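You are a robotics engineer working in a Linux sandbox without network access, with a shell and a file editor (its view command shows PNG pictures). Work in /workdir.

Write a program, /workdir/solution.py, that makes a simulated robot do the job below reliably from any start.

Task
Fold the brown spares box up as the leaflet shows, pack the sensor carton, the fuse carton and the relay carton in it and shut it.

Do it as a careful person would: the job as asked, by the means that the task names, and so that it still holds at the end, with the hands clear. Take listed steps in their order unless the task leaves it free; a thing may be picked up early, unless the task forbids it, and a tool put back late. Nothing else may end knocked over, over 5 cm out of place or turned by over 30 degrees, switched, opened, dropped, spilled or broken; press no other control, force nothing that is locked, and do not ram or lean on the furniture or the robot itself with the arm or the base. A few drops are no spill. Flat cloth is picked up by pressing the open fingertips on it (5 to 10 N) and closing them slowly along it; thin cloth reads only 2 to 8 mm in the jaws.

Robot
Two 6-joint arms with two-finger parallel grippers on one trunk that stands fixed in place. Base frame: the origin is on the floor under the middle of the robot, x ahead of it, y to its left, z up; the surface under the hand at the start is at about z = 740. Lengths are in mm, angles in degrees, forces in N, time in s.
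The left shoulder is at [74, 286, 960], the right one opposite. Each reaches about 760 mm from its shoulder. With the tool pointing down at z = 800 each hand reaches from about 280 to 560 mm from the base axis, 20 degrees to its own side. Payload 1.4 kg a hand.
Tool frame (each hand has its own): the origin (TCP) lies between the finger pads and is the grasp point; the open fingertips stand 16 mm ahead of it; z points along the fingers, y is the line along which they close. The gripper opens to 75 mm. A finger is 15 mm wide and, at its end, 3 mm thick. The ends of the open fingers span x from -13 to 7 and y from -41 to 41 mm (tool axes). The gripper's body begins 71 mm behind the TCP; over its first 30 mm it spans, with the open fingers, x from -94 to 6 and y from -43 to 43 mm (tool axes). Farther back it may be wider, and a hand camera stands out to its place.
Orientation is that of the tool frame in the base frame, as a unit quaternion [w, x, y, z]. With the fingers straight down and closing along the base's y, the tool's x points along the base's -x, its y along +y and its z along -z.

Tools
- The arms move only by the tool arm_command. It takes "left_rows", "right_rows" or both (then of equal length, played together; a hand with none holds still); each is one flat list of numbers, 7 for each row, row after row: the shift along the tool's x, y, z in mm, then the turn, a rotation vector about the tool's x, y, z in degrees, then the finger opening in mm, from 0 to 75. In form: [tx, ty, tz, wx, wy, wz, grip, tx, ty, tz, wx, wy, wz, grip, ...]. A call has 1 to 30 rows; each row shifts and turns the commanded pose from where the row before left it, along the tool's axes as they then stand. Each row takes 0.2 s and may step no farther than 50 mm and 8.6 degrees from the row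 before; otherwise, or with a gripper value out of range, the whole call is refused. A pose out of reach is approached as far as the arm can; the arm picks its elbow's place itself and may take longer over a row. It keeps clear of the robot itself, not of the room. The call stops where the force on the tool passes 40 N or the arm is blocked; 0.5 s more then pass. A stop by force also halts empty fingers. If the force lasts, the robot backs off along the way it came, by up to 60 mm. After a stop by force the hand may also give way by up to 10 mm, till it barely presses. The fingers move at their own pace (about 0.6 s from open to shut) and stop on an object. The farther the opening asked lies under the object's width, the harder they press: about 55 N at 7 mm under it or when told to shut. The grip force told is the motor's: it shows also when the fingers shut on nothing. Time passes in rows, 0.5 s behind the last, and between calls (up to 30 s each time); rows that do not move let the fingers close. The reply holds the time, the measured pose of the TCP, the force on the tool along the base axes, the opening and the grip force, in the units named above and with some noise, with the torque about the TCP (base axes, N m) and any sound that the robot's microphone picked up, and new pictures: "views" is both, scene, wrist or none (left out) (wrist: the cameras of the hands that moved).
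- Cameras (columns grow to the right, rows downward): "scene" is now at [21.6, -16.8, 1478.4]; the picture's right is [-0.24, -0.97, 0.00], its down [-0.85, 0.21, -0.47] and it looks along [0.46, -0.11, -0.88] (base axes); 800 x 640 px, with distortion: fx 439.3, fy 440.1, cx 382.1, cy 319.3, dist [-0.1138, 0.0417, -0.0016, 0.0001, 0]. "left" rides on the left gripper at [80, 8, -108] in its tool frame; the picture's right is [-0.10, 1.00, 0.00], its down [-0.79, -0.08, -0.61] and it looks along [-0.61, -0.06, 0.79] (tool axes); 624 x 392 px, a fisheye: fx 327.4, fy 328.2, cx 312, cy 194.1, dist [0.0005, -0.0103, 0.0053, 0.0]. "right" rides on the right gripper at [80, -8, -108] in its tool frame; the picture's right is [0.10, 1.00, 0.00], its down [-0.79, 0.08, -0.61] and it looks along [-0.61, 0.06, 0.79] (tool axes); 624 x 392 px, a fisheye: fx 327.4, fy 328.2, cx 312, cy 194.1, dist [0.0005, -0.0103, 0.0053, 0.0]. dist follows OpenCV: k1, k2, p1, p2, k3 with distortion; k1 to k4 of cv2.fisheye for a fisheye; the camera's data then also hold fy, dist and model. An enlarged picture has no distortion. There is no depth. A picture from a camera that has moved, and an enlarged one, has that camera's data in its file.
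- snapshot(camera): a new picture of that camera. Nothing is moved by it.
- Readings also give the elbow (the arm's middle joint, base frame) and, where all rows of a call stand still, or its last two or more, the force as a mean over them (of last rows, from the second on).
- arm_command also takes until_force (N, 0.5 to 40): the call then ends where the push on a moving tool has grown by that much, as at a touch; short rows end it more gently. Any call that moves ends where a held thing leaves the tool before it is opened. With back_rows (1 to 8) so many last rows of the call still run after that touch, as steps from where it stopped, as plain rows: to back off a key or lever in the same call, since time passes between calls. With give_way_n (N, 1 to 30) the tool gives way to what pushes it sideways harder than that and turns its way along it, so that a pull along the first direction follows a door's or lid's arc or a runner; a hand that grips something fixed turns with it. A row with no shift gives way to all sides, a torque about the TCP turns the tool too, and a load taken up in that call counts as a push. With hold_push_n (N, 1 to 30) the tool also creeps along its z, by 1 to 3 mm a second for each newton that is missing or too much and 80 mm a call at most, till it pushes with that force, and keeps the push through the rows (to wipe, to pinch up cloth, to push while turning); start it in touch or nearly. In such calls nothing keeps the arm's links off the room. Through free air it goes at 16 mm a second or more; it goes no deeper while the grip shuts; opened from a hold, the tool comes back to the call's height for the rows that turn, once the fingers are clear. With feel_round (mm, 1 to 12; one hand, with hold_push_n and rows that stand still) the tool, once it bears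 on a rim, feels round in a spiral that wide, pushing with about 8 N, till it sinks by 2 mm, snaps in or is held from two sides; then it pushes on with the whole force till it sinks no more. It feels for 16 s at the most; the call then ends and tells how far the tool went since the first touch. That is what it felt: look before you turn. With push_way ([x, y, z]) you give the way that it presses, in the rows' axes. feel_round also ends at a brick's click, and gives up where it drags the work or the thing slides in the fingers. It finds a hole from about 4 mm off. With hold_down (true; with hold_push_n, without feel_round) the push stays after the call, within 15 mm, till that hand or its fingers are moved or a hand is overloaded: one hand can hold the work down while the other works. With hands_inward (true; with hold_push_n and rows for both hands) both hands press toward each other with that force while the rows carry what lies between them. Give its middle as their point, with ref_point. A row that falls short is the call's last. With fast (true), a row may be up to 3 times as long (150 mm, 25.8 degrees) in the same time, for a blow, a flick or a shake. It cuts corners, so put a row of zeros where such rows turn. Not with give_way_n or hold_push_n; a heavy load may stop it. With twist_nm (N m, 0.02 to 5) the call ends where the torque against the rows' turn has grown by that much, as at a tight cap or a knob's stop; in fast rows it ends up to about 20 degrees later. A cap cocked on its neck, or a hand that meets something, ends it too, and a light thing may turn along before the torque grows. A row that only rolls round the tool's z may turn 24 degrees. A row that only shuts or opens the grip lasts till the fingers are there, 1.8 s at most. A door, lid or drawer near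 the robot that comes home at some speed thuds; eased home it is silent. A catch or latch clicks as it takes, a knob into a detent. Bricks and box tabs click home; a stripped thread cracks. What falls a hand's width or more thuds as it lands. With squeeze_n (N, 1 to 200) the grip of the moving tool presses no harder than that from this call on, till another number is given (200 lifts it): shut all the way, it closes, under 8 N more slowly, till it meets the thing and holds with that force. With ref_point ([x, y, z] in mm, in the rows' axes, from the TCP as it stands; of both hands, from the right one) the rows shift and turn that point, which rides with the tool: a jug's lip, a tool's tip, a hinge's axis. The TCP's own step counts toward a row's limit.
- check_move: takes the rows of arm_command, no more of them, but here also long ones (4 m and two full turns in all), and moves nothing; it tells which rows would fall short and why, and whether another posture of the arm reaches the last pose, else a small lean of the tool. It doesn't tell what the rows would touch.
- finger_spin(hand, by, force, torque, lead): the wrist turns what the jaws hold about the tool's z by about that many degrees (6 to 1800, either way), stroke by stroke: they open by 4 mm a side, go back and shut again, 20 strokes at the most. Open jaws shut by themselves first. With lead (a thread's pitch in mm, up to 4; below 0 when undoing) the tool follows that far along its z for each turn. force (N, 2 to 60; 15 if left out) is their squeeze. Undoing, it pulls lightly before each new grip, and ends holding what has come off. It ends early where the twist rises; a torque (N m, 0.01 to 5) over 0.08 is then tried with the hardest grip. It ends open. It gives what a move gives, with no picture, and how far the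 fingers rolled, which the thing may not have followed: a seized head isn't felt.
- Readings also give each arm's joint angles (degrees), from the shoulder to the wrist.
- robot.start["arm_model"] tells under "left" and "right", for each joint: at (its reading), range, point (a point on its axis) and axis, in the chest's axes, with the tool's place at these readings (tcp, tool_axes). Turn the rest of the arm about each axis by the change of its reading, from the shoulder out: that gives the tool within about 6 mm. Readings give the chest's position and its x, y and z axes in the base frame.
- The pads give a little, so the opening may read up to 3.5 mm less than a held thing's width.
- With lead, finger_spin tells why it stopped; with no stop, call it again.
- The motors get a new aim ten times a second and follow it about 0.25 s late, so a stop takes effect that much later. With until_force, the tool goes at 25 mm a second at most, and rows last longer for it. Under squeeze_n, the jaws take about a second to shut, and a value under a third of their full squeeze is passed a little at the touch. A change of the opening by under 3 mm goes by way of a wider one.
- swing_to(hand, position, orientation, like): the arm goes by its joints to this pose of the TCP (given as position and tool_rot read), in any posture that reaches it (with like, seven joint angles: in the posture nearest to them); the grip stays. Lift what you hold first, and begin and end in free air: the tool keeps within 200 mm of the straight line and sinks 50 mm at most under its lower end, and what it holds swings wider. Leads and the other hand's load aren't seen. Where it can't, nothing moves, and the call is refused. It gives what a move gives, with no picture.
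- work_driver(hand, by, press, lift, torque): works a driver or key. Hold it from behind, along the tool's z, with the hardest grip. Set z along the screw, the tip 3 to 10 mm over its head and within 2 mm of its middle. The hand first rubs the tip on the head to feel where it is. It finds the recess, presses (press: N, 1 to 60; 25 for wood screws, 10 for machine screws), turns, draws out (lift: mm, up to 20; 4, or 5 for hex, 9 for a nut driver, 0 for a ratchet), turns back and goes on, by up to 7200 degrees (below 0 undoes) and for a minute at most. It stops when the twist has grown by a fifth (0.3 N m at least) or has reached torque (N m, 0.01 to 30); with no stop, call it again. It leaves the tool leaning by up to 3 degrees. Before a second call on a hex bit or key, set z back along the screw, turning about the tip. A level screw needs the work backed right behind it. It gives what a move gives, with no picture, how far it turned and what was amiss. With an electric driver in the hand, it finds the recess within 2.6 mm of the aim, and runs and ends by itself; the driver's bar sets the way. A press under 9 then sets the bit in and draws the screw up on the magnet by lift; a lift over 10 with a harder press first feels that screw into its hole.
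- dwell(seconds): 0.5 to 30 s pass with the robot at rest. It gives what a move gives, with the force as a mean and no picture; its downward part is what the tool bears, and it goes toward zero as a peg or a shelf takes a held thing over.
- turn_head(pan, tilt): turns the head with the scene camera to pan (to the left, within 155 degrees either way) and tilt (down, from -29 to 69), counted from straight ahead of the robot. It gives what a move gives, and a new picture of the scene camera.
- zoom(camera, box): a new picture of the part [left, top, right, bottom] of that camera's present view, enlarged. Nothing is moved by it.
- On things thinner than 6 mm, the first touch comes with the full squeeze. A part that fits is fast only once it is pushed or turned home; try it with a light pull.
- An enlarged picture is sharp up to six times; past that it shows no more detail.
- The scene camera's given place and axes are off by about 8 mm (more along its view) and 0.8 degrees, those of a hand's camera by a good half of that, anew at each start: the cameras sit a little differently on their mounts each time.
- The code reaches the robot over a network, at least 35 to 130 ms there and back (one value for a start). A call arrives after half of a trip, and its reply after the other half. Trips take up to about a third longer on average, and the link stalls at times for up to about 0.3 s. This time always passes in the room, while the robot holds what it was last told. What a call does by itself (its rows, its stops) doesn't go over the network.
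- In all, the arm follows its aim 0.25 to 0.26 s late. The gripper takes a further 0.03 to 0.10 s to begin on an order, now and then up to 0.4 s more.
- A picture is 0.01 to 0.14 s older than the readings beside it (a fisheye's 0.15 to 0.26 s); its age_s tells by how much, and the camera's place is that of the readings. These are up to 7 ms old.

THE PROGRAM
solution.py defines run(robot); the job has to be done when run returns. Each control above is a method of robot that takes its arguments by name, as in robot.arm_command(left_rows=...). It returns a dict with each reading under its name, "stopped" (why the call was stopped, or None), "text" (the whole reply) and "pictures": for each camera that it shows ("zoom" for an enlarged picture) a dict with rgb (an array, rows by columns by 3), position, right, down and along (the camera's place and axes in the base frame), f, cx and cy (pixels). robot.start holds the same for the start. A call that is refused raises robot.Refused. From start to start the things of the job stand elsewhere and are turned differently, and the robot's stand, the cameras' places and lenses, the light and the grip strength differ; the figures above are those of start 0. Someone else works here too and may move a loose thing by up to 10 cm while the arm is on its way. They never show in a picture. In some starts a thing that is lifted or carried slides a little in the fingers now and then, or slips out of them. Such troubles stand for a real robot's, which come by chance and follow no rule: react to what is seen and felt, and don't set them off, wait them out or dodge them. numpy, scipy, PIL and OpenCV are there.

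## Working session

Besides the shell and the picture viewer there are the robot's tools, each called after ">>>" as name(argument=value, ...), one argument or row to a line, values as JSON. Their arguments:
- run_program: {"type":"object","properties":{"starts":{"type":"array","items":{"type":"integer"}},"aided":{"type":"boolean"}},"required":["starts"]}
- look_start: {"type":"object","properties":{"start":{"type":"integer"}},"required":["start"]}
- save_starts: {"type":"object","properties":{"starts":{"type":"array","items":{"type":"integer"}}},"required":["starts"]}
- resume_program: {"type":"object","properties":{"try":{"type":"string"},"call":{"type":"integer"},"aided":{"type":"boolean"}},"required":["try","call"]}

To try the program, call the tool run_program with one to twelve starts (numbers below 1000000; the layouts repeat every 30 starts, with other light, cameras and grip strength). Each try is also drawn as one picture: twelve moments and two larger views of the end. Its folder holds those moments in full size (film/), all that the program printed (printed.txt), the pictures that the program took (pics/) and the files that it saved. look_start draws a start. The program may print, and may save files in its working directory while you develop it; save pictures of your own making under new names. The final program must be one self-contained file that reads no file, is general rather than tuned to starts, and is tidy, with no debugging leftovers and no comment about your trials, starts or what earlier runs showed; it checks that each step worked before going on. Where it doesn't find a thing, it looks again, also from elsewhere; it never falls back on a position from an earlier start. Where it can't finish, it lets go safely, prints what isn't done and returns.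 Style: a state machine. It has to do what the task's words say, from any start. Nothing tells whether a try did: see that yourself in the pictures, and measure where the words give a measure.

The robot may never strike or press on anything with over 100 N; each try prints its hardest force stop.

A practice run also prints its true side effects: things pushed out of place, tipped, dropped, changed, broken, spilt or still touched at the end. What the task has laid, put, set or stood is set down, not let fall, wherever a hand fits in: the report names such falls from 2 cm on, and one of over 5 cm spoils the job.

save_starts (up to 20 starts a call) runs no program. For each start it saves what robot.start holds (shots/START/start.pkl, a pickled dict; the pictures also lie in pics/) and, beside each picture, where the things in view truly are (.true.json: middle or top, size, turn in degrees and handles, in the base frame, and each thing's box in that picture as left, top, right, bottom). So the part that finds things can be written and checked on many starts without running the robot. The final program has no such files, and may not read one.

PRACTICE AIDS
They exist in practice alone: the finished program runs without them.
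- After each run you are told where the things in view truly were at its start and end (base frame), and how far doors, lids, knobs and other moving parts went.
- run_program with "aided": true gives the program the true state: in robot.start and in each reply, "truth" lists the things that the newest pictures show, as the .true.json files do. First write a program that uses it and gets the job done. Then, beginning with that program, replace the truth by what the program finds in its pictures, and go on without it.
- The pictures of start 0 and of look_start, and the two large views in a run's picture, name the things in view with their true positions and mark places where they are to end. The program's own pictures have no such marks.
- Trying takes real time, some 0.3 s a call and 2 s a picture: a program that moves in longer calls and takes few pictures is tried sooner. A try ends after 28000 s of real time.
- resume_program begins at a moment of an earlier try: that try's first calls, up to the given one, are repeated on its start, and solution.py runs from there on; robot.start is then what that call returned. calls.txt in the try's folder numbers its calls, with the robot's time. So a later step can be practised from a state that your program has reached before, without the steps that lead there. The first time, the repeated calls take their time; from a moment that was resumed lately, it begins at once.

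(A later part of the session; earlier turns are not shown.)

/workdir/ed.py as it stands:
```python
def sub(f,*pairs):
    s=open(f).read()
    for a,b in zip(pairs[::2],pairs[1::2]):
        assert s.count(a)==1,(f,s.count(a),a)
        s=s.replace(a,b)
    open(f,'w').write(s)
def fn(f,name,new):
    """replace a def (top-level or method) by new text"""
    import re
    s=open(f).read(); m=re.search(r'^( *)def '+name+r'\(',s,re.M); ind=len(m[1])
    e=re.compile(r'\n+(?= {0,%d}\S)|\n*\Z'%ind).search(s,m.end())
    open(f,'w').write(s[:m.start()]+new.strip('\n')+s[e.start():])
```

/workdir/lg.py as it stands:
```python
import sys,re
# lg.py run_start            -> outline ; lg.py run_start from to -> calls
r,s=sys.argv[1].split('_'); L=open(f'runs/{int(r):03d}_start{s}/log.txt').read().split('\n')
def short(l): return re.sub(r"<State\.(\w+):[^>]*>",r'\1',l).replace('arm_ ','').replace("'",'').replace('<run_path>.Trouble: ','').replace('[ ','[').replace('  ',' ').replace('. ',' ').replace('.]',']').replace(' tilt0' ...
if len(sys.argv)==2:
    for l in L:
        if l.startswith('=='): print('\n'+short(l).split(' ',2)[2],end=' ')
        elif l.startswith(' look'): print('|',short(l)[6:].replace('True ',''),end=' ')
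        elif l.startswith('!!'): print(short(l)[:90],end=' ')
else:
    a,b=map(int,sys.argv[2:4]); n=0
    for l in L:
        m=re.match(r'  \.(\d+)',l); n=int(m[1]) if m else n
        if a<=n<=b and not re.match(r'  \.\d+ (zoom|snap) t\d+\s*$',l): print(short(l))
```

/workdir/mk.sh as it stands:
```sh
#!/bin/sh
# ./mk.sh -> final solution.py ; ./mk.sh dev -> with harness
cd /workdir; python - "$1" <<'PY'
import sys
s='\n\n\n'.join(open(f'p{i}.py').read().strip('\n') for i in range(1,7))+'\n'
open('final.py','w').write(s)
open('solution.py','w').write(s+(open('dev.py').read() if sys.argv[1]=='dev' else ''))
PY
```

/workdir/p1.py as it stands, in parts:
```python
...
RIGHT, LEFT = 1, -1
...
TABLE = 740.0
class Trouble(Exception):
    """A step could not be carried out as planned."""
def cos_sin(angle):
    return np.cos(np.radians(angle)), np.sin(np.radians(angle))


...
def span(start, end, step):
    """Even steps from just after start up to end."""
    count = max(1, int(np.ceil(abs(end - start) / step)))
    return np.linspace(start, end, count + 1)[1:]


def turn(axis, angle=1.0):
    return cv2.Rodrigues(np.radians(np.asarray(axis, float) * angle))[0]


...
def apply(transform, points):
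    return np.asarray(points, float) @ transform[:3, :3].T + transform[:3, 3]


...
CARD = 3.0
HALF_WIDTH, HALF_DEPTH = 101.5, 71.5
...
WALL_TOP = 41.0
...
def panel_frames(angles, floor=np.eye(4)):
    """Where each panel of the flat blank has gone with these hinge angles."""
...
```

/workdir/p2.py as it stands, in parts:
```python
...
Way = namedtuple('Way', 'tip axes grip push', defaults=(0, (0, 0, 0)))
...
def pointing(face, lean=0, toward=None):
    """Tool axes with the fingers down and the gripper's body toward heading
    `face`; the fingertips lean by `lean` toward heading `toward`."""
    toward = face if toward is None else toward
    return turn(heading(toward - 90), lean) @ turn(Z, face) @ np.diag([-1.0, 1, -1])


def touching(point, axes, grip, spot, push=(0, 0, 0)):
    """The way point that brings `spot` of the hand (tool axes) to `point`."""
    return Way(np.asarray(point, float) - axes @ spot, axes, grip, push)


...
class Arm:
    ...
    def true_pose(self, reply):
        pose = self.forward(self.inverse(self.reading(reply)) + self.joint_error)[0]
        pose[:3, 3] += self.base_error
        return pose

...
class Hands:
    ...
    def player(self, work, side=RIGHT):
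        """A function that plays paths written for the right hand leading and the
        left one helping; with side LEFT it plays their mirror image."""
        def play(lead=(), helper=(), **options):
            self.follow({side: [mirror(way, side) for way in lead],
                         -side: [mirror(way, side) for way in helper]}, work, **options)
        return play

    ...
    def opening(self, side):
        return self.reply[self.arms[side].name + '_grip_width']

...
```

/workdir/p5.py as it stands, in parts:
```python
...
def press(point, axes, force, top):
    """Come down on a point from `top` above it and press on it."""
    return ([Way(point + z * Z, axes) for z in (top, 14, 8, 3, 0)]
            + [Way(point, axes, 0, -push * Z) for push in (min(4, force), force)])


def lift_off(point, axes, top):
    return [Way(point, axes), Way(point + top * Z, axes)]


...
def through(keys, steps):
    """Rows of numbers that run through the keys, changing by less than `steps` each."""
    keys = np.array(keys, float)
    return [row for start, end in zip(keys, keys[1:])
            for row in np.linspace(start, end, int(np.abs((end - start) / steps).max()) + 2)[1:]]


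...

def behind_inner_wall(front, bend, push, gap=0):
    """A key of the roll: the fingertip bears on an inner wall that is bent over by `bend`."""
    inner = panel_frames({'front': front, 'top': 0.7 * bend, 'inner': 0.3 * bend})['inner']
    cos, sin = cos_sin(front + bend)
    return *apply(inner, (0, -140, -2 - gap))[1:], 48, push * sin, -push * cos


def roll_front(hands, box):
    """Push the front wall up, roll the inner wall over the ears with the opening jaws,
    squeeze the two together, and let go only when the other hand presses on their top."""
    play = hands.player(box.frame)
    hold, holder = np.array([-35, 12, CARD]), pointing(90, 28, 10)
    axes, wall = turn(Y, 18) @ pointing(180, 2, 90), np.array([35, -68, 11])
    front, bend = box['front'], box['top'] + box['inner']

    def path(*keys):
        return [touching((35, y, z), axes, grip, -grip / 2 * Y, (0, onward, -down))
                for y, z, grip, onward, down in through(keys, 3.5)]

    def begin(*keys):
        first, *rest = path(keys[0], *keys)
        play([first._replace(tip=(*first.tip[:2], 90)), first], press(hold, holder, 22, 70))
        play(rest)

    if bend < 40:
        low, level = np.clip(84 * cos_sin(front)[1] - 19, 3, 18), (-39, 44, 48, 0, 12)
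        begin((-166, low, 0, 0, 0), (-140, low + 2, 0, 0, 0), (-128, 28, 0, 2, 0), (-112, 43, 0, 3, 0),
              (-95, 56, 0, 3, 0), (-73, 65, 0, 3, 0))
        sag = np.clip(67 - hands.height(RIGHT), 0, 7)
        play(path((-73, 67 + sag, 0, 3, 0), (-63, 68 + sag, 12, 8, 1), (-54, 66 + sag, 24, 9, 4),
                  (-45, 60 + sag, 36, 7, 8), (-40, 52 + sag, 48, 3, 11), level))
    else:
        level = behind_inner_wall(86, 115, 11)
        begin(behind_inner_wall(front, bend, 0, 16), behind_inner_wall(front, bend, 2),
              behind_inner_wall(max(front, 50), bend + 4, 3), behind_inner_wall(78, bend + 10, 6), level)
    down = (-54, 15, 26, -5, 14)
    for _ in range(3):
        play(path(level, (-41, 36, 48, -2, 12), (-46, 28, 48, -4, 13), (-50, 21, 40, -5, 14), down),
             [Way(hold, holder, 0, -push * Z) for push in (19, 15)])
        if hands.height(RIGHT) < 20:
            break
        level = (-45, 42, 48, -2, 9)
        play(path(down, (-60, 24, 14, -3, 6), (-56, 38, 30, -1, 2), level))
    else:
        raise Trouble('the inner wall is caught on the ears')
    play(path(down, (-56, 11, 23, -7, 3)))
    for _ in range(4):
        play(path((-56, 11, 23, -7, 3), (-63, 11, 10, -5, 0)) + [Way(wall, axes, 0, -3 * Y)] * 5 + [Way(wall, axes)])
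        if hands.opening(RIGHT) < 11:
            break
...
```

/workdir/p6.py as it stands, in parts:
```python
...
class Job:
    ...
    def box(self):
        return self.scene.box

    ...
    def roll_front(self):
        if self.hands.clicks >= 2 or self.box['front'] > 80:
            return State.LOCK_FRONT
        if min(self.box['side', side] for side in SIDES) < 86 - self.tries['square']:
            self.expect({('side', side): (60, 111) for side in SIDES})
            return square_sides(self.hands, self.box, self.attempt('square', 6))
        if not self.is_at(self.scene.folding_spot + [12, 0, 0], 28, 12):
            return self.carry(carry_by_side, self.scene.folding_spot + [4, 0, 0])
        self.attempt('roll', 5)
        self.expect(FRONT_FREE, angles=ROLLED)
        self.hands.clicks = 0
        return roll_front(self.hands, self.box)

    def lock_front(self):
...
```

View /workdir/pics/a.png

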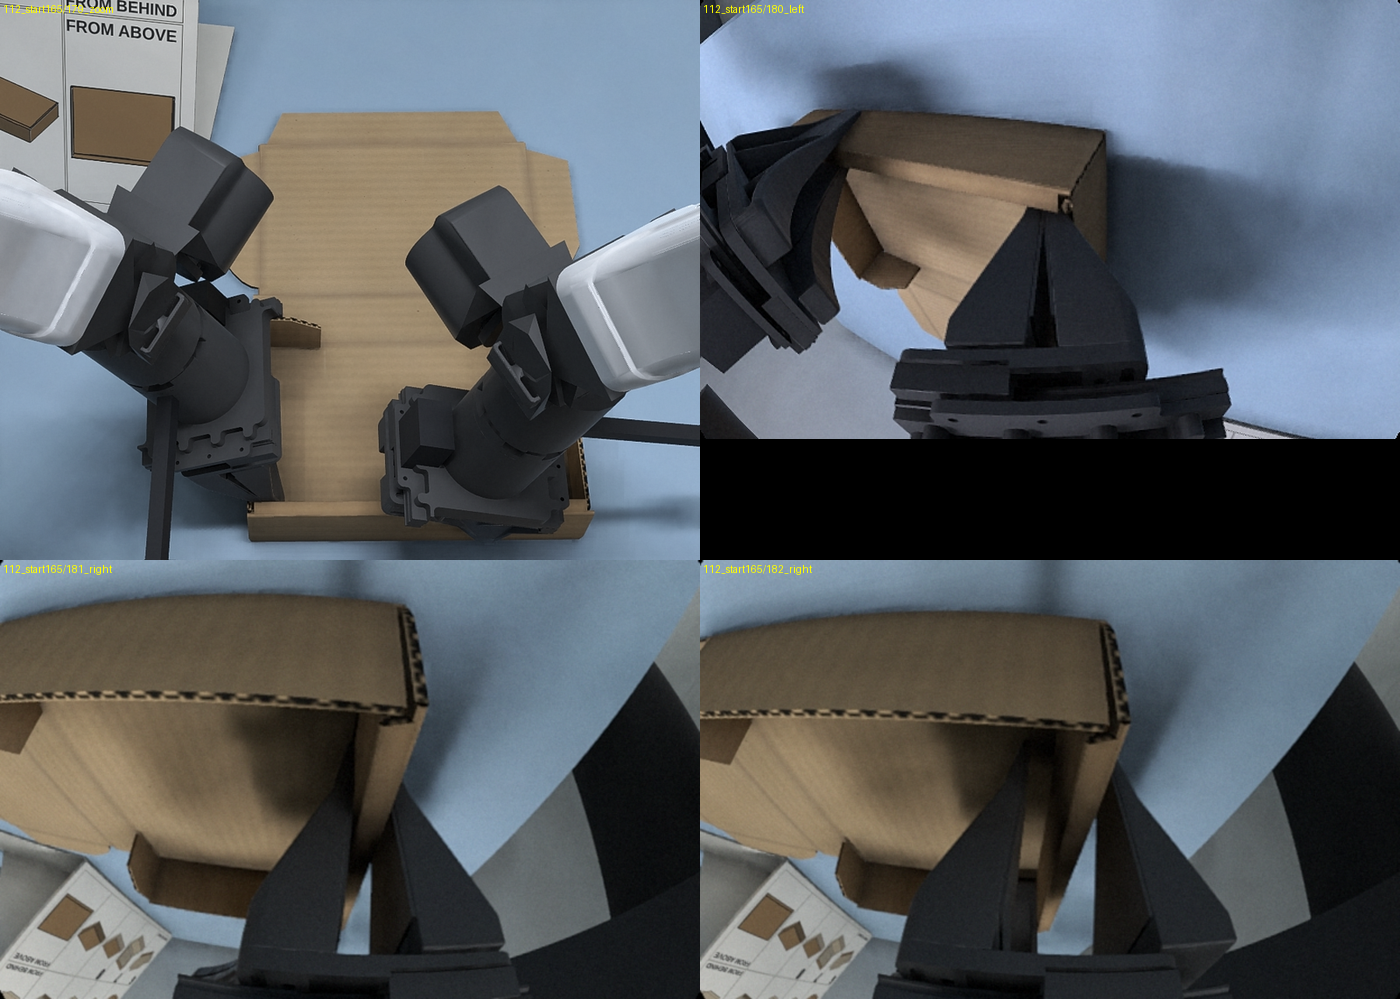

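```bash
cd /workdir && cat > /tmp/r.py <<'EOF'
import glob,re
for f in sorted(glob.glob('runs/09[3-9]*/log.txt')+glob.glob('runs/1[01]*/log.txt')):
    L=open(f).read().split('\n'); 
    for i,l in enumerate(L):
        if l.startswith('== ROLL_FRONT roll'):
            j=i+1; blk=[]
            while j<len(L) and not L[j].startswith('=='): blk.append(L[j]); j+=1
            k=[n for n,b in enumerate(blk) if re.search(r't\d+ l\[',b)]
            if k:
                n=k[0]
                g=lambda b,h:re.search(h+r'\[[^\]]*\] e\[[^\]]*\] F\[[^\]]*\]',b)
                sh=lambda m:re.sub(r' e\[[^\]]*\]','',m[0]).replace('[ ','[') if m else ''
                print(f[5:-8].replace('start',''),sh(g(blk[n-1],'r')),'|',sh(g(blk[n],'l')),'|',sh(g(blk[n+1],'l')),'|',[m for m,b in enumerate(blk[n-1:]) for _ in range(b.count('click'))])
EOF
python /tmp/r.py
```

```text
093_44 r[37 -68 7] F[-3 3 -2] | l[-70 -69 39] F[-3 1 25] | l[-69 -68 37] F[-4 1 23] | [2, 2]
093_47 r[38 -76 4] F[-3 2 -4] | l[-71 -71 39] F[-5 -1 26] | l[-70 -71 37] F[-5 0 24] | [2, 2]
093_60 r[38 -70 4] F[-2 4 -4] | l[-69 -70 39] F[-4 0 24] | l[-69 -69 38] F[-4 0 22] | [2, 2]
093_66 r[43 -67 6] F[-3 2 1] | l[-70 -69 39] F[-1 0 23] | l[-70 -68 37] F[-2 1 22] | [2, 2]
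093_68 r[37 -70 6] F[-3 3 -3] | l[-69 -68 39] F[-4 1 23] | l[-69 -67 37] F[-5 0 23] | [2, 2]
093_72 r[37 -67 5] F[-4 4 -2] | l[-68 -67 39] F[-3 1 22] | l[-68 -67 38] F[-2 1 21] | [2, 2]
093_73 r[37 -68 5] F[-3 4 -3] | l[-70 -67 40] F[-4 0 23] | l[-69 -66 39] F[-4 0 23] | [2, 2]
093_76 r[38 -69 5] F[-4 4 -3] | l[-69 -68 39] F[-4 0 23] | l[-69 -67 38] F[-4 0 23] | [2, 2]
093_78 r[36 -63 7] F[-1 3 -2] | l[-69 -68 39] F[-4 0 23] | l[-69 -67 38] F[-3 0 22] | [2, 2]
093_79 r[37 -67 5] F[-4 4 -2] | l[-70 -69 40] F[-5 1 24] | l[-69 -68 39] F[-5 1 22] | [2, 2]
093_81 r[37 -69 4] F[-2 3 -4] | l[-69 -71 38] F[-3 0 22] | l[-68 -70 37] F[-2 0 21] | [2, 2]
096_34 r[37 -67 6] F[-3 4 -2] | l[-69 -68 38] F[-4 0 24] | l[-68 -68 37] F[-3 1 22] | [2, 2]
096_35 r[38 -70 5] F[-3 3 -4] | l[-69 -68 39] F[-3 1 22] | l[-69 -67 38] F[-2 1 21] | [2, 2]
096_37 r[37 -67 6] F[-4 4 -4] | l[-68 -70 39] F[-3 -1 23] | l[-68 -69 38] F[-3 0 21] | [2, 2]
096_45 r[37 -70 5] F[-3 3 -5] | l[-72 -70 39] F[-3 1 24] | l[-72 -70 37] F[-3 1 23] | [2, 2]
096_50 r[36 -71 5] F[-3 3 -1] | l[-69 -71 39] F[-5 0 25] | l[-69 -70 38] F[-5 1 25] | [2, 2]
096_52 r[35 -68 5] F[-4 3 -1] | l[-68 -68 40] F[-5 -1 24] | l[-67 -67 39] F[-5 0 22] | [2, 2]
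096_53 r[34 -70 5] F[-2 3 -3] | l[-68 -71 40] F[-4 1 23] | l[-68 -70 39] F[-2 1 22] | [2, 2]
096_55 r[38 -67 5] F[-3 2 -2] | l[-69 -66 40] F[-5 2 23] | l[-69 -65 39] F[-5 0 23] | [2, 2]
096_56 r[38 -71 5] F[-3 3 -1] | l[-71 -71 39] F[-5 0 27] | l[-71 -70 38] F[-4 0 25] | [2, 2]
096_57 r[37 -69 3] F[-3 4 -4] | l[-71 -68 39] F[-4 1 23] | l[-71 -67 37] F[-3 1 23] | [2, 2]
096_58 r[39 -66 7] F[-2 2 -1] | l[-71 -69 38] F[-3 -1 25] | l[-70 -68 37] F[-4 0 23] | [2, 2]
096_59 r[39 -69 6] F[-2 3 -3] | l[-70 -68 38] F[-2 0 21] | l[-70 -68 37] F[-1 1 20] | [2, 2]
101_100 r[39 -70 5] F[-3 3 -4] | l[-68 -69 39] F[-2 1 23] | l[-67 -69 38] F[-1 1 21] | [2, 2]
101_101 r[36 -68 6] F[-3 4 -2] | l[-68 -67 38] F[-1 0 20] | l[-69 -66 38] F[0 1 19] | [2, 2]
101_104 r[37 -69 7] F[-3 4 -3] | l[-70 -70 39] F[-3 1 24] | l[-70 -69 38] F[-4 2 22] | [2, 2]
101_107 r[41 -64 3] F[-3 3 -1] | l[-71 -73 38] F[-5 0 27] | l[-71 -71 37] F[-4 0 26] | [2, 2]
101_108 r[37 -64 7] F[-2 4 -2] | l[-69 -66 38] F[-5 -1 23] | l[-69 -65 37] F[-5 0 22] | [2, 2]
101_114 r[38 -69 5] F[-3 2 -1] | l[-70 -69 39] F[-5 0 25] | l[-70 -68 38] F[-5 1 23] | [2, 2]
101_92 r[36 -70 3] F[-3 2 -2] | l[-73 -73 38] F[-6 -1 28] | l[-71 -71 38] F[-6 0 26] | [2, 2]
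101_93 r[38 -68 4] F[-2 2 -3] | l[-71 -68 40] F[-5 0 24] | l[-71 -67 38] F[-4 0 23] | [2, 2]
101_96 r[37 -70 6] F[-2 3 -1] | l[-71 -71 38] F[-5 -1 25] | l[-71 -71 37] F[-4 -1 24] | [2, 2]
101_99 r[34 -69 5] F[-4 3 -1] | l[-71 -68 39] F[-4 0 23] | l[-71 -67 38] F[-3 1 22] | [2, 2]
102_103 r[40 -66 7] F[-3 5 -2] | l[-71 -67 41] F[-5 -1 27] | l[-70 -65 40] F[-5 -1 24] | [2, 2]
102_114 r[36 -71 5] F[-5 5 -1] | l[-71 -71 38] F[-5 0 25] | l[-71 -70 37] F[-4 1 23] | [2, 2]
102_120 r[37 -71 5] F[-2 3 -2] | l[-68 -71 38] F[-3 -1 22] | l[-68 -70 37] F[-2 0 21] | [2, 2]
102_121 r[38 -63 4] F[-4 5 0] | l[-73 -68 38] F[-5 -1 25] | l[-72 -66 37] F[-5 1 23] | [2, 2]
102_128 r[43 -70 5] F[-3 3 0] | l[-69 -71 38] F[-5 1 25] | l[-68 -69 37] F[-4 1 23] | [2, 2]
102_132 r[42 -67 5] F[-2 3 -1] | l[-69 -70 38] F[-4 0 25] | l[-69 -69 37] F[-2 -1 22] | [2, 2]
102_136 r[38 -70 6] F[-3 2 0] | l[-70 -73 39] F[-4 1 25] | l[-70 -72 37] F[-3 0 24] | [2, 2]
102_139 r[36 -68 5] F[-3 4 -3] | l[-69 -71 41] F[-6 1 26] | l[-68 -70 39] F[-5 1 24] | [2, 2]
102_141 r[37 -67 4] F[-2 3 -2] | l[-69 -73 37] F[-5 -1 26] | l[-69 -72 36] F[-4 -1 24] | [2, 2]
102_147 r[37 -73 6] F[-3 2 -4] | l[-70 -71 39] F[-4 0 26] | l[-69 -70 38] F[-3 1 24] | [2, 2]
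102_149 r[38 -67 7] F[-4 3 -2] | l[-70 -66 38] F[-4 0 23] | l[-70 -65 37] F[-4 0 22] | [2, 2]
102_95 r[41 -72 5] F[-3 3 -4] | l[-71 -71 38] F[-5 1 25] | l[-71 -70 37] F[-4 0 24] | [2, 2]
103_122 r[37 -67 4] F[-2 4 -3] | l[-71 -69 39] F[-5 0 25] | l[-70 -68 38] F[-3 0 23] | [2, 2]
103_123 r[36 -75 5] F[-2 2 -4] | l[-71 -70 40] F[-3 -1 24] | l[-70 -69 38] F[-3 0 22] | [2, 2]
103_124 r[36 -72 5] F[-3 2 -4] | l[-71 -70 39] F[-4 0 25] | l[-70 -70 38] F[-3 0 23] | [2, 2]
103_126 r[37 -70 6] F[-1 2 -1] | l[-69 -68 39] F[-4 1 23] | l[-69 -68 37] F[-4 1 23] | [2, 2]
103_127 r[38 -68 6] F[-1 2 -2] | l[-70 -68 39] F[-2 0 22] | l[-70 -68 38] F[-1 0 20] | [2, 2]
103_130 r[37 -66 6] F[-2 2 -1] | l[-69 -69 39] F[-3 2 23] | l[-68 -68 38] F[-3 0 22] | [2, 2]
103_131 r[37 -66 7] F[-3 3 -1] | l[-69 -69 38] F[-4 0 23] | l[-69 -68 37] F[-2 0 22] | [2, 2]
103_133 r[39 -70 3] F[-4 3 -3] | l[-71 -67 40] F[-4 0 24] | l[-71 -65 38] F[-4 1 23] | [2, 2]
103_136 r[36 -67 6] F[-3 3 -1] | l[-69 -67 39] F[-3 1 23] | l[-69 -66 38] F[-3 1 22] | [2, 2]
103_137 r[39 -73 5] F[-3 2 -5] | l[-71 -70 39] F[-5 1 27] | l[-70 -70 37] F[-4 1 25] | [2, 2]
103_141 r[36 -72 4] F[-3 3 -3] | l[-69 -69 38] F[-3 0 21] | l[-69 -68 37] F[-3 2 23] | [2, 2]
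103_95 r[38 -69 5] F[-4 4 -2] | l[-70 -69 39] F[-5 0 24] | l[-70 -68 37] F[-5 1 21] | [2, 2]
111_165 r[40 -67 5] F[-2 1 -3] | l[-68 -69 37] F[-4 2 23] | l[-68 -68 37] F[-2 0 23] | [2, 2]
```

```bash
cd /workdir && cat > /tmp/r.py <<'EOF'
import glob,re,numpy as np
D=[];n_e=0
for f in sorted(glob.glob('runs/09[3-9]*/log.txt')+glob.glob('runs/1[01]*/log.txt')+glob.glob('runs/086*/log.txt')):
    L=open(f).read().split('\n'); box=None; B=[]
    for l in L:
        m=re.search(r'box\[([^\]]*)\]',l); box=list(map(int,m[1].split())) if m else box; B.append(box)
    for i,l in enumerate(L):
        j=i+1
        if l.startswith('=='):
            while j<len(L) and not L[j].startswith('=='): j+=1
        if l.startswith('== ROLL_FRONT roll') and '086' not in f:
            k=[n for n in range(i,j) if re.search(r't\d+ l\[',L[n])]
            if k:
                n=k[0]; y=int(re.search(r' r\[([^\]]*)\]',L[n-1])[1].split()[1]); D.append((y,B[n-1][0]-B[i][0],B[n][0]-B[i][0],B[n][2]-B[i][2]))
        if l.startswith('== FOLD_EARS'):
            n_e+=1
            lk=[x for x in L[i:j] if x.startswith(' look')]
            if lk:
                e=re.findall(r'([LR][FB]E)=(-?\d+)/(-?\d+)',lk[-1])
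                if any(int(x[1])<68 for x in e): print(f[5:-8],l[13:30],lk[-1].split(']')[-1], '| before', re.findall(r'[LR]S=\S+ [LR]FE=\S+ [LR]BE=\S+',' '.join(x for x in L[:i] if x.startswith(' look') and e[0][0] in x))[-1:])
D=np.array(D,float); print(n_e,len(D)); print(np.polyfit(D[:,0]+68,D[:,2],1),np.corrcoef(D.T).round(2),D.mean(0),D.std(0),D.min(0),D.max(0))
t=D[:,2]-1.19*D[:,3]; p=np.polyfit(D[:,0]+68,t,1); print('at left finger',t.mean(),t.std(),t.min(),t.max(),p,(t-np.polyval(p,D[:,0]+68)).std())
EOF
python /tmp/r.py
```

```text
096_start45 ('ears', -1) 0 t2  LS=82/83 LFE=86/88 LBE=1/1 | before ['LS=92/92 LFE=-39/-38 LBE=-38/-38']
096_start45 ('ears', -1) 1 t2  LS=85/85 LFE=86/87 LBE=14/14 | before ['LS=82/83 LFE=86/88 LBE=1/1']
096_start45 ('ears', -1) 2 t2  LS=87/87 LFE=86/87 LBE=14/15 | before ['LS=85/85 LFE=86/87 LBE=14/14']
111_start165 ('ears', -1) 0 t2  LS=81/80 LFE=84/86 LBE=4/4 | before ['LS=89/89 LFE=-29/-29 LBE=-29/-29']
134 58
[ 0.75571138 -2.97421398] [[1.   0.84 0.79 0.57]
 [0.84 1.   0.96 0.66]
 [0.79 0.96 1.   0.6 ]
 [0.57 0.66 0.6  1.  ]] [-68.74137931  -2.36206897  -3.53448276  -0.86206897] [2.56340523 2.17904025 2.45803059 0.72986243] [-76.  -9. -11.  -2.] [-63.   2.   1.   0.]
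at left finger -2.5086206896551726 2.059323163227768 -8.620000000000001 1.19 [ 0.56233974 -2.09171364] 1.470672048701715
```

```bash
cd /workdir && grep -n "cal \|ears', -1" runs/096_start45/log.txt | cut -c1-250; awk "/ears', -1\) 0/,/CREASE_FRONT/" runs/096_start45/log.txt | sed -E 's/r\[[^]]*\] e\[[^]]*\] F\[[^]]*\] g[0-9/]* //; s/arm_ //; s/ +/ /g' | cut -c1-150; for r in 103_start95 103_start122 103_start130; do awk "/ears', -1\) 0/,/CREASE_FRONT/" runs/$r/log.txt | sed -n 3,4p | sed -E 's/r\[[^]]*\] e\[[^]]*\] F\[[^]]*\] g[0-9/]* //; s/arm_ //; s/ +/ /g' | cut -c1-150; done
```

```text
4: cal 1 (array([-0.7, -0.5, -0.3,  1.8,  0.1,  2.5]), array([ 3.6,  3.2, -3.3])) (array([ 0.4,  0.1,  0.3,  4.5,  2.8, -0.6]), array([ 8.4, -3.2, -1.8]))
40: cal 2 (array([ 0.1, -0.2,  0.2,  1.6,  0.2,  3.1]), array([ 4.8,  1.9, -1.8])) (array([ 0.5, -0. ,  0.4,  4.8,  2.5, -0.7]), array([ 7.2, -1.9, -1.8]))
99:== FOLD_EARS ('ears', -1) 0 t231 ck75
111:== FOLD_EARS ('ears', -1) 1 t271 ck85
120:== FOLD_EARS ('ears', -1) 2 t292 ck92
129:== FOLD_EARS ('ears', -1) 3 t314 ck99
== FOLD_EARS ('ears', -1) 0 t231 ck75
 .78 t237 l[-137 62 84] e[-2 2 4] F[-4 -5 1] g0/44 
 .79 t244 l[-103 67 22] e[-14 20 -3] F[4 9 0] g0/44 LS=100 LBE=13
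 .80 t246 l[-98 74 29] e[-10 27 3] F[3 9 1] g0/44 
 .81 t248 l[-88 94 63] e[-10 -1 -3] F[-5 -9 -1] g0/44 LS=93 LBE=1
 .82 t255 l[-133 -87 15] e[-44 -47 -10] F[2 2 1] g0/45 LFE=-21 LS=89 box[ 399 -123 -6] tilt0
 .83 t261 l[-89 -49 23] e[ 0 -9 -2] F[ 3 1 -2] g0/44 LFE=160 LS=83
 .84 t264 l[-81 -87 63] e[-1 0 -2] F[ 0 0 -1] g0/45 LFE=88
 .85 t268 l[-131 -2 94] e[-1 -2 4] F[-5 -9 -2] g0/44 
 .86 t271 l[-247 -43 108] e[-2 0 -2] F[0 6 1] g0/45 
 .87 zoom t271 
 look True 0.97 [ 394. -118. -6.] [-5. 5. 0.] LS=82/83 LFE=86/88 LBE=1/1
== FOLD_EARS ('ears', -1) 1 t271 ck85
 .88 t277 l[-135 58 84] e[ 0 -2 4] F[-4 -8 0] g0/45 
 .89 t283 l[-92 46 20] e[-2 0 -6] F[ 5 7 -2] g0/44 LS=88 LBE=23
 .90 t285 l[-92 46 20] e[-2 0 -6] F[ 5 7 -2] g0/45 
 .91 t287 l[-76 98 71] e[2 3 6] F[ -5 -10 0] g0/45 LS=85 LBE=14
 .92 t290 l[-135 -5 89] e[-5 -5 -1] F[5 8 0] g0/44 
 .93 t292 l[-249 -46 107] e[-3 -3 -3] F[ 0 6 -1] g0/44 
 .94 zoom t292 
 look True 0.98 [ 394. -118. -6.] [-5. 5. 0.] LS=85/85 LFE=86/87 LBE=14/14
== FOLD_EARS ('ears', -1) 2 t292 ck92
 .95 t298 l[-135 58 83] e[ 0 -2 3] F[-4 -8 0] g0/45 
 .96 t305 l[-93 45 21] e[ 0 0 -5] F[ 4 7 -2] g0/45 LS=87 LBE=23
 .97 t306 l[-93 45 21] e[ 0 0 -5] F[ 6 7 -1] g0/44 
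 .98 t309 l[-82 86 50] e[ -4 -9 -16] F[-1 -1 -3] g0/45 LBE=15
 .99 t311 l[-134 -5 89] e[-4 -5 -1] F[5 8 1] g0/44 box[ 399 -122 -6] tilt0
 .100 t314 l[-248 -45 108] e[-4 -1 -2] F[-1 6 0] g0/44 
 .101 zoom t314 
 look True 0.98 [ 394. -117. -6.] [-5. 5. 0.] LS=87/87 LFE=86/87 LBE=14/15
== FOLD_EARS ('ears', -1) 3 t314 ck99
 .102 t320 l[-135 58 84] e[ 0 -2 4] F[-4 -7 0] g0/45 
 .103 t326 l[-88 47 28] e[6 4 2] F[4 5 0] g0/44 LBE=163 box[ 398 -122 -6] tilt0
 .104 t328 l[-88 47 28] e[6 4 2] F[4 5 0] g0/44 
 .105 t330 l[-74 103 81] e[ 3 8 15] F[-4 -8 0] g0/44 LS=81 LBE=99
 .106 t333 l[-135 -3 90] e[-5 -3 0] F[5 8 1] g0/45 LBE=91
 .107 t335 l[-248 -44 107] e[-4 -1 -3] F[ 0 5 -1] g0/44 
 .108 zoom t335 
 look True 0.97 [ 394. -117. -6.] [-4. 5. 0.] LS=81/81 LFE=85/87 LBE=91/91
== CREASE_FRONT crease front 0 t335 ck108
 .89 t258 l[-87 54 24] e[ 1 7 -1] F[ 3 6 -1] g0/42 LS=83 LBE=155
 .90 t260 l[-87 53 25] e[ 1 7 -1] F[ 3 6 -1] g0/42 
 .76 t244 l[-89 54 25] e[-1 7 -1] F[ 3 6 -1] g0/39 LBE=157 LS=82
 .77 t246 l[-89 53 25] e[-1 6 0] F[ 3 6 -1] g0/40 
 .96 t301 l[-85 52 24] e[ 3 5 -2] F[3 6 0] g0/38 LBE=156 LS=85
 .97 t303 l[-85 52 24] e[ 3 5 -2] F[ 3 6 -2] g0/38 
```

```bash
cd /workdir && cat ed.py && grep -n "def look" -A32 p4.py && grep -n "def measure" -A22 p4.py && grep -n "true_pose\|\.height(" p4.py p5.py p6.py | cut -c1-160
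```

```text
def sub(f,*pairs):
    s=open(f).read()
    for a,b in zip(pairs[::2],pairs[1::2]):
        assert s.count(a)==1,(f,s.count(a),a)
        s=s.replace(a,b)
    open(f,'w').write(s)
def fn(f,name,new):
    """replace a def (top-level or method) by new text"""
    import re
    s=open(f).read(); m=re.search(r'^( *)def '+name+r'\(',s,re.M); ind=len(m[1])
    e=re.compile(r'\n+(?= {0,%d}\S)|\n*\Z'%ind).search(s,m.end())
    open(f,'w').write(s[:m.start()]+new.strip('\n')+s[e.start():])
100:    def look(self, hinges=None, expected=None):
101-        """Measure the box's place and the given hinges. It is either as
102-        expected, or as it was, or else it is searched for."""
103-        guesses = [expected, self.box] if expected else [self.box]
104-        self.stand_by(guesses[0])
105-        self.hands.resume_aims()
106-        if self.measure(guesses, hinges):
107-            return
108-        self.stand_back()
109-        view = self.wide_view()
110-        if not self.measure([view.search_box(guess) for guess in guesses], hinges):
111-            raise Trouble('the box does not look as it should')
112-
113-    def measure(self, guesses, hinges):
114-        self.view = self.close_view(guesses[0])
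115-        box = max((self.view.fit_box(guess, hinges) for guess in guesses),
116-                  key=lambda fitted: self.view.card_score(fitted.solids()))
117-        if self.view.agreement(box) < 0.86:
118-            return False
119-        self.box = box
120-        return True
121-
122-    def is_tilted(self, side):
123-        """Whether the blank is raised on this side, over the other side's crease."""
124-        view = self.close_view(self.box)
125-        scores = {angle: view.card_score(self.box.changed({('side', -side): angle}).solids(
126-            about(-side * HALF_WIDTH * X, -side * Y, angle))) for angle in range(0, 50, 5)}
127-        return max(scores, key=scores.get) >= 30
128-
129-    def viewpoints(self, first):
130-        yield first or self.wide_view()
131-        for lookout in LOOKOUTS:
132-            self.stand_back(lookout)
113:    def measure(self, guesses, hinges):
114-        self.view = self.close_view(guesses[0])
115-        box = max((self.view.fit_box(guess, hinges) for guess in guesses),
116-                  key=lambda fitted: self.view.card_score(fitted.solids()))
117-        if self.view.agreement(box) < 0.86:
118-            return False
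119-        self.box = box
120-        return True
121-
122-    def is_tilted(self, side):
123-        """Whether the blank is raised on this side, over the other side's crease."""
124-        view = self.close_view(self.box)
125-        scores = {angle: view.card_score(self.box.changed({('side', -side): angle}).solids(
126-            about(-side * HALF_WIDTH * X, -side * Y, angle))) for angle in range(0, 50, 5)}
127-        return max(scores, key=scores.get) >= 30
128-
129-    def viewpoints(self, first):
130-        yield first or self.wide_view()
131-        for lookout in LOOKOUTS:
132-            self.stand_back(lookout)
133-            self.hands.both(SETTLE, ROBOT_FRAME, views='wrist')
134-            yield self.wide_view()
135-            yield from map(self.hand_view, SIDES)
p4.py:39:        return View(reply['pictures'][arm.name], arm.true_pose(reply) @ arm.mount)
p4.py:292:    hands.laden, seated = None, hands.height(side) < CARD + 8
p4.py:293:    proud = max(0, hands.height(side) - resting[2, 3] - CARD - 2) * Z
p5.py:238:        sag = np.clip(67 - hands.height(RIGHT), 0, 7)
p5.py:249:        if hands.height(RIGHT) < 20:
p5.py:427:        spare = hands.height(LEFT, -20 * Y) - WALL_TOP
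```

```bash
cd /workdir && cat > /tmp/e.py <<'EOF'
from ed import *
fn('p2.py','height','''
    def tip(self, side, spot=(0, 0, 0)):
        """Where a spot of the hand (tool axes) has come to rest."""
        return apply(self.arms[side].true_pose(self.reply), spot)

    def height(self, side, spot=(0, 0, 0)):
        return self.tip(side, spot)[2] - TABLE
''')
fn('p5.py','behind_inner_wall','''
ROLLER, ROLL_HOLDER = turn(Y, 18) @ pointing(180, 2, 90), pointing(90, 28, 10)
ROLL_X, ROLL_HOLD = 35, np.array([-35, 12, CARD])
OVER_EARS = ((-41, 36, 48, -2, 12), (-46, 28, 48, -4, 13), (-50, 21, 40, -5, 14))


def rolling(*keys):
    """A path of the inner fingertip through keys of y, z, opening, onward push and downward push."""
    return [touching((ROLL_X, y, z), ROLLER, grip, -grip / 2 * Y, (0, onward, -down))
            for y, z, grip, onward, down in through(keys, 3.5)]


def raise_front(hands, box):
    """Stand the front wall up and bring the inner fingertip over it, by a way that suits
    how far the inner wall is bent already. Returns the keys that lead on downward."""
    play = hands.player(box.frame)
    front, bend = box['front'], box['top'] + box['inner']

    def begin(first, *rest):
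        play([first._replace(tip=(*first.tip[:2], 90)), first], press(ROLL_HOLD, ROLL_HOLDER, 22, 70))
        play(rest)

    def on_inner_wall(angle, bent, push, gap=0):
        inner = panel_frames({'front': angle, 'top': 0.7 * bent, 'inner': 0.3 * bent})['inner']
        cos, sin = cos_sin(angle + bent)
        return *apply(inner, (0, -140, -2 - gap))[1:], 48, push * sin, -push * cos

    def astride(angle, grip, gap=0):
        cos, sin = cos_sin(angle)
        return touching((ROLL_X, -HALF_DEPTH - 40 * cos - gap, 40 * sin - 8), turn(X, 12) @ ROLLER,
                        grip, grip / 2 * Y, (angle - front) / 8 * Y)

    if bend > 97:
        begin(astride(front, 75, 14), *[astride(angle, 75) for angle in span(front, 90, 4)],
              *[astride(90, grip) for grip in (*span(75, 40, 6), 40)])
        return (-34, 35, 40, 4, 0), (-36, 32, 38, 3, 4), (-40, 25, 34, 1, 9), (-48, 18, 28, -2, 12)
    if bend > 40:
        start, level = on_inner_wall(front, bend, 0, 16), on_inner_wall(86, 115, 11)
        begin(*rolling(start, start, on_inner_wall(front, bend, 2), on_inner_wall(max(front, 50), bend + 4, 3),
                       on_inner_wall(78, bend + 10, 6), level))
        return level, *OVER_EARS
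    low, level = np.clip(84 * cos_sin(front)[1] - 19, 3, 18), (-39, 44, 48, 0, 12)
    start = (-166, low, 0, 0, 0)
    begin(*rolling(start, start, (-140, low + 2, 0, 0, 0), (-128, 28, 0, 2, 0), (-112, 43, 0, 3, 0),
                   (-95, 56, 0, 3, 0), (-73, 65, 0, 3, 0)))
    sag = np.clip(67 - hands.height(RIGHT), 0, 7)
    play(rolling((-73, 67 + sag, 0, 3, 0), (-63, 68 + sag, 12, 8, 1), (-54, 66 + sag, 24, 9, 4),
                 (-45, 60 + sag, 36, 7, 8), (-40, 52 + sag, 48, 3, 11), level))
    return level, *OVER_EARS
''')
fn('p5.py','roll_front','''
def roll_front(hands, box):
    """Roll the inner wall down over the ears, lifting again where it jams on them."""
    play = hands.player(box.frame)
    descent, down = raise_front(hands, box), (-54, 15, 26, -5, 14)
    for _ in range(3):
        play(rolling(*descent, down), [Way(ROLL_HOLD, ROLL_HOLDER, 0, -push * Z) for push in (19, 15)])
        if hands.height(RIGHT) < 20:
            return play(rolling(down, (-56, 11, 23, -7, 3)))
        descent = (-45, 42, 48, -2, 9), *OVER_EARS
        play(rolling(down, (-60, 24, 14, -3, 6), (-56, 38, 30, -1, 2), descent[0]))
    raise Trouble('the inner wall is caught on the ears')


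def squeeze_front(hands, box):
    """Squeeze the inner wall to the front wall, and let go once the other hand presses on their top."""
    play = hands.player(box.frame)
    wall = np.array([ROLL_X, -68, 11])
    for _ in range(4):
        play(rolling((-56, 11, 23, -7, 3), (-63, 11, 10, -5, 0))
             + [Way(wall, ROLLER, 0, -3 * Y)] * 5 + [Way(wall, ROLLER)])
        if hands.opening(RIGHT) < 11:
            break
    play(helper=lift_off(ROLL_HOLD, ROLL_HOLDER, 70))
    dragged = apply(np.linalg.inv(box.frame), hands.tip(RIGHT))[1] - wall[1]
    for aside in (0, -8, 8, -15):
        top = np.array([-68, -66 + 0.7 * dragged + aside, WALL_TOP])
        play(helper=press(top, ROLL_HOLDER, 22, 35))
        if hands.height(LEFT) > WALL_TOP - 9:
            break
        play(helper=lift_off(top, ROLL_HOLDER, 35))
    wall = wall + dragged * Y
    play([Way(wall, ROLLER, grip) for grip in (0, 9, 14, 20, 26, 26, 26)] + [Way(wall + 80 * Z, ROLLER, 26)])
    play(helper=lift_off(top, ROLL_HOLDER, 50))
''')
sub('p6.py',"        return roll_front(self.hands, self.box)","        roll_front(self.hands, self.box)\n        return squeeze_front(self.hands, self.box)")
EOF
PYTHONPATH=. python /tmp/e.py && grep -n "WALL_TOP" p1.py && grep -n "def span" -A5 p1.py && echo '{"stop":["CREASE_BACK"],"tmax":520,"resume":"/workdir/runs/111_start165/ck_116.pkl","watch":{},"ck":0,"patch":"job.pending=({\"front\":(0,45)},None); job.box.update({(\"side\",1):92,(\"side\",-1):90}); job.hands.reply=robot.dwell(seconds=0.5); job.hands.astray={1,-1}"}' > cfg.json && ./mk.sh dev
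```

```text
89:WALL_TOP = 41.0
44:def span(start, end, step):
45-    """Even steps from just after start up to end."""
46-    count = max(1, int(np.ceil(abs(end - start) / step)))
47-    return np.linspace(start, end, count + 1)[1:]
48-
49-
```

>>> resume_program(
  try="110_start165",
  call=131,
  aided=true,
)

```text
start 165: the program ran to its end; ended at 451 s after 17 calls; force stops 0; side effects: none; picture: runs/113_start165/film.png
truly, at the start (base frame, mm): brown spares box middle [402.0, -108.0, 741.0], turned -97.0 degrees; sensor carton middle [477.0, 306.0, 752.0], turned 137.0 degrees; brown spares box inside top [403.0, -108.0, 743.0], turned -97.0 degrees; fuse carton middle [332.0, -350.0, 750.0], turned 82.0 degrees; relay carton middle [401.0, -439.0, 753.0], turned 15.0 degrees; brown spares box left front ear middle [325.0, 23.0, 741.0], turned to 0.0 degrees (shut 90.0, open 0.0); brown spares box inner wall middle [268.0, -91.0, 741.0], turned to 0.0 degrees (shut 90.0, open 0.0); brown spares box wall top middle [289.0, -94.0, 741.0], turned to -0.0 degrees (shut 90.0, open 0.0); brown spares box left side middle [416.0, 12.0, 741.0], turned to 0.0 degrees (shut 90.0, open 0.0); brown spares box front wall middle [312.0, -97.0, 741.0], turned to -0.0 degrees (shut 90.0, open 0.0); brown spares box right front ear middle [296.0, -216.0, 741.0], turned to 0.0 degrees (shut 90.0, open 0.0); brown spares box right side middle [387.0, -227.0, 741.0], turned to 0.0 degrees (shut 90.0, open 0.0); brown spares box right back ear middle [477.0, -238.0, 741.0], turned to 0.0 degrees (shut 90.0, open 0.0); brown spares box left back ear middle [506.0, 1.0, 741.0], turned to 0.0 degrees (shut 90.0, open 0.0); brown spares box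 back wall middle [492.0, -118.0, 741.0], turned to -0.0 degrees (shut 90.0, open 0.0); brown spares box right lid wing middle [566.0, -239.0, 741.0], turned to 0.0 degrees (shut 90.0, open 0.0)
truly, at the end (base frame, mm): brown spares box middle [409.0, -88.0, 742.0], turned -92.0 degrees; sensor carton middle [369.0, 322.0, 752.0], turned 88.0 degrees; brown spares box inside top [410.0, -88.0, 743.0], turned -92.0 degrees; fuse carton middle [520.0, -405.0, 750.0], turned 89.0 degrees; relay carton middle [401.0, -439.0, 753.0], turned 15.0 degrees; brown spares box right side middle [406.0, -189.0, 761.0], turned to 91.8 degrees (shut 90.0, open 0.0); brown spares box left side middle [412.0, 13.0, 761.0], turned to 90.4 degrees (shut 90.0, open 0.0); brown spares box right front ear middle [338.0, -163.0, 760.0], turned to 89.5 degrees (shut 90.0, open 0.0); brown spares box right back ear middle [477.0, -169.0, 760.0], turned to 83.6 degrees (shut 90.0, open 0.0); brown spares box left front ear middle [343.0, -8.0, 760.0], turned to 89.5 degrees (shut 90.0, open 0.0); brown spares box left back ear middle [479.0, -10.0, 760.0], turned to 91.3 degrees (shut 90.0, open 0.0); brown spares box wall top middle [340.0, -86.0, 780.0], turned to 88.9 degrees (shut 90.0, open 0.0); brown spares box inner wall middle [344.0, -86.0, 761.0], turned to 90.0 degrees (shut 90.0, open 0.0); brown spares box front wall middle [337.0, -86.0, 761.0], turned to 89.2 degrees (shut 90.0, open 0.0); brown spares box right lid wing middle [584.0, -204.0, 742.0], turned to 1.2 degrees (shut 90.0, open 0.0); brown spares box back wall middle [499.0, -91.0, 742.0], turned to -0.0 degrees (shut 90.0, open 0.0)
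truly, parts that move: brown spares box left front ear turns from 90 (shut) to 0 (open) degrees: 0 at the start, -73.1 to 158.1 on the way, 89.5 at the end; brown spares box inner wall turns from 90 (shut) to 0 (open) degrees: 0 at the start, 0 to 108.9 on the way, 90 at the end; brown spares box wall top turns from 90 (shut) to 0 (open) degrees: -0 at the start, -0 to 98.2 on the way, 88.9 at the end; brown spares box left side turns from 90 (shut) to 0 (open) degrees: 0 at the start, -0.1 to 158.9 on the way, 90.4 at the end; brown spares box front wall turns from 90 (shut) to 0 (open) degrees: -0 at the start, -0 to 90.7 on the way, 89.2 at the end; brown spares box right front ear turns from 90 (shut) to 0 (open) degrees: 0 at the start, -74.2 to 164 on the way, 89.5 at the end; brown spares box right side turns from 90 (shut) to 0 (open) degrees: 0 at the start, -0.1 to 159.2 on the way, 91.8 at the end; brown spares box right back ear turns from 90 (shut) to 0 (open) degrees: 0 at the start, -74.1 to 155 on the way, 83.6 at the end
Not done: creasing the back wall; folding the lid's wings; folding the lid's flap; raising the back wall and the lid; packing the cartons; shutting the lid
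CREASE_BACK t451 {'clear': 2, 'crease by edge': 2, '(ears, -1)': 2}
```

```bash
cd /workdir; python lg.py 113_165 0 200
```

```text
 .117 t412 r[284 1 130] e[73 14 20] F[-2 -6 0] g0/41 l[-305 -59 135] e[-90 -22 25] F[0 4 1] g0/44 RS=92 LS=91 RFE=89 LFE=86 RBE=84 LBE=91 FW=28 s[369, 322, 752, -2, 0] f[520, -405, 750, -1, 0] r[401, -439, 753, -75, 0] box[414 -85
 .118 swin t413 
 .119 swin t414 
 look True 0.97 [408 -81 -0] [-6 4 1] FW=31/28
== ROLL_FRONT roll 0 t414 ck116
 .121 t420 r[36 -167 16] e[1 -1 -2] F[0 0 3] g0/42 l[-36 9 -3] e[-1 -3 -6] F[-2 0 23] g0/44 
 .122 t426 r[37 -78 65] e[2 -5 0] F[3 -6 0] g0/42 l[-36 9 -3] e[-1 -3 -6] F[-2 -1 22] g0/44 LFE=89 FW=81 WT=6 IW=5
 .123 t431 r[36 -61 34] e[1 2 -9] F[-1 0 7] g48/0 l[-36 10 -3] e[-1 -2 -6] F[-3 0 22] g0/44 RFE=92 LFE=92 FW=91 WT=94 IW=10 box[415 -85  0]
 .124 t434 r[36 -61 6] e[1 6 -9] F[1 0 9] g26/1 l[-35 10 0] e[0 -2 -3] F[-2 2 15] g0/44 LFE=90 WT=98 IW=55 box[412 -86 -1]
 .125 t435 r[35 -62 5] e[0 5 -6] F[-2 6 6] g25/13 l[-35 10 -1] e[0 -2 -4] F[-1 1 16] g0/44 RFE=90 IW=57 box[412 -86 -2]
 .126 t438 r[36 -67 7] e[1 1 -4] F[-3 4 -4] g9/58 l[-34 9 0] e[1 -3 -3] F[-1 1 15] g0/44 WT=71 IW=109 box[411 -87 -2]
 .127 t440 l[-29 17 74] e[6 5 1] F[-1 0 -1] g0/45 WT=73 box[410 -87 -2] tilt1
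 .128 t442 l[-69 -69 38] e[-1 -2 -3] F[-3 1 23] g0/44 IW=107 box[409 -87 -2] tilt1
 .129 t446 r[34 -63 94] e[-1 5 3] F[0 -1 -2] g26/0 l[-69 -68 37] e[-1 -2 -4] F[-3 0 22] g0/44 !heard: click, click WT=89 IW=90 box[409 -88 -2]
 .130 t447 l[-64 -58 94] e[4 8 3] F[0 1 -2] g0/44 
 .131 t451 r[199 -19 111] e[1 1 1] F[-2 -6 0] g26/0 l[-212 -21 112] e[-1 -1 2] F[-1 -7 0] g0/44 
 look True 0.98 [405 -85 -1] [-4 3 1] FW=88/89 WT=0/89 IW=57/90
```

```bash
cd /workdir && echo '{"stop":["CREASE_BACK"],"tmax":520,"resume":"/workdir/runs/111_start165/ck_116.pkl","watch":{},"ck":0,"patch":"job.pending=({\"front\":(0,45)},None); job.box.update({(\"side\",1):92,(\"side\",-1):90}); job.hands.reply=robot.dwell(seconds=0.5); job.hands.astray={1,-1}; job.hands.arms[-1].base_error=job.hands.arms[-1].base_error+[12,0,0]"}' > cfg.json
```

```text
(no output)
```

>>> resume_program(
  try="110_start165",
  call=131,
  aided=true,
)

```text
start 165: the program ran to its end; ended at 451 s after 17 calls; force stops 0; side effects: none; picture: runs/114_start165/film.png
truly, at the start (base frame, mm): brown spares box middle [402.0, -108.0, 741.0], turned -97.0 degrees; sensor carton middle [477.0, 306.0, 752.0], turned 137.0 degrees; brown spares box inside top [403.0, -108.0, 743.0], turned -97.0 degrees; fuse carton middle [332.0, -350.0, 750.0], turned 82.0 degrees; relay carton middle [401.0, -439.0, 753.0], turned 15.0 degrees; brown spares box left front ear middle [325.0, 23.0, 741.0], turned to 0.0 degrees (shut 90.0, open 0.0); brown spares box inner wall middle [268.0, -91.0, 741.0], turned to 0.0 degrees (shut 90.0, open 0.0); brown spares box wall top middle [289.0, -94.0, 741.0], turned to -0.0 degrees (shut 90.0, open 0.0); brown spares box left side middle [416.0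, 12.0, 741.0], turned to 0.0 degrees (shut 90.0, open 0.0); brown spares box front wall middle [312.0, -97.0, 741.0], turned to -0.0 degrees (shut 90.0, open 0.0); brown spares box right front ear middle [296.0, -216.0, 741.0], turned to 0.0 degrees (shut 90.0, open 0.0); brown spares box right side middle [387.0, -227.0, 741.0], turned to 0.0 degrees (shut 90.0, open 0.0); brown spares box right back ear middle [477.0, -238.0, 741.0], turned to 0.0 degrees (shut 90.0, open 0.0); brown spares box left back ear middle [506.0, 1.0, 741.0], turned to 0.0 degrees (shut 90.0, open 0.0); brown spares box back wall middle [492.0, -118.0, 741.0], turned to -0.0 degrees (shut 90.0, open 0.0); brown spares box right lid wing middle [566.0, -239.0, 741.0], turned to 0.0 degrees (shut 90.0, open 0.0)
truly, at the end (base frame, mm): brown spares box middle [408.0, -88.0, 742.0], turned -92.0 degrees; sensor carton middle [369.0, 322.0, 752.0], turned 88.0 degrees; brown spares box inside top [410.0, -88.0, 743.0], turned -92.0 degrees; fuse carton middle [520.0, -405.0, 750.0], turned 89.0 degrees; relay carton middle [401.0, -439.0, 753.0], turned 15.0 degrees; brown spares box right side middle [405.0, -189.0, 761.0], turned to 91.8 degrees (shut 90.0, open 0.0); brown spares box left side middle [412.0, 13.0, 761.0], turned to 90.2 degrees (shut 90.0, open 0.0); brown spares box right front ear middle [337.0, -163.0, 760.0], turned to 89.5 degrees (shut 90.0, open 0.0); brown spares box right back ear middle [476.0, -170.0, 760.0], turned to 83.6 degrees (shut 90.0, open 0.0); brown spares box left front ear middle [342.0, -8.0, 760.0], turned to 89.5 degrees (shut 90.0, open 0.0); brown spares box left back ear middle [479.0, -11.0, 760.0], turned to 91.3 degrees (shut 90.0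, open 0.0); brown spares box wall top middle [340.0, -86.0, 780.0], turned to 84.4 degrees (shut 90.0, open 0.0); brown spares box inner wall middle [344.0, -86.0, 762.0], turned to 94.5 degrees (shut 90.0, open 0.0); brown spares box front wall middle [336.0, -86.0, 761.0], turned to 89.2 degrees (shut 90.0, open 0.0); brown spares box right lid wing middle [583.0, -205.0, 742.0], turned to 1.2 degrees (shut 90.0, open 0.0); brown spares box back wall middle [499.0, -91.0, 742.0], turned to -0.1 degrees (shut 90.0, open 0.0)
truly, parts that move: brown spares box left front ear turns from 90 (shut) to 0 (open) degrees: 0 at the start, 0 to 91.9 on the way, 89.5 at the end; brown spares box inner wall turns from 90 (shut) to 0 (open) degrees: 0 at the start, 0 to 108.9 on the way, 94.5 at the end; brown spares box wall top turns from 90 (shut) to 0 (open) degrees: -0 at the start, -0 to 98.2 on the way, 84.4 at the end; brown spares box left side turns from 90 (shut) to 0 (open) degrees: 0 at the start, 0 to 91.1 on the way, 90.2 at the end; brown spares box front wall turns from 90 (shut) to 0 (open) degrees: -0 at the start, -0 to 90.7 on the way, 89.2 at the end; brown spares box right front ear turns from 90 (shut) to 0 (open) degrees: 0 at the start, 0 to 92.1 on the way, 89.5 at the end; brown spares box right side turns from 90 (shut) to 0 (open) degrees: 0 at the start, 0 to 92.4 on the way, 91.8 at the end; brown spares box right back ear turns from 90 (shut) to 0 (open) degrees: 0 at the start, 0 to 83.6 on the way, 83.6 at the end
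Not done: creasing the back wall; folding the lid's wings; folding the lid's flap; raising the back wall and the lid; packing the cartons; shutting the lid
CREASE_BACK t451 {'clear': 2, 'crease by edge': 2, '(ears, -1)': 2}
```

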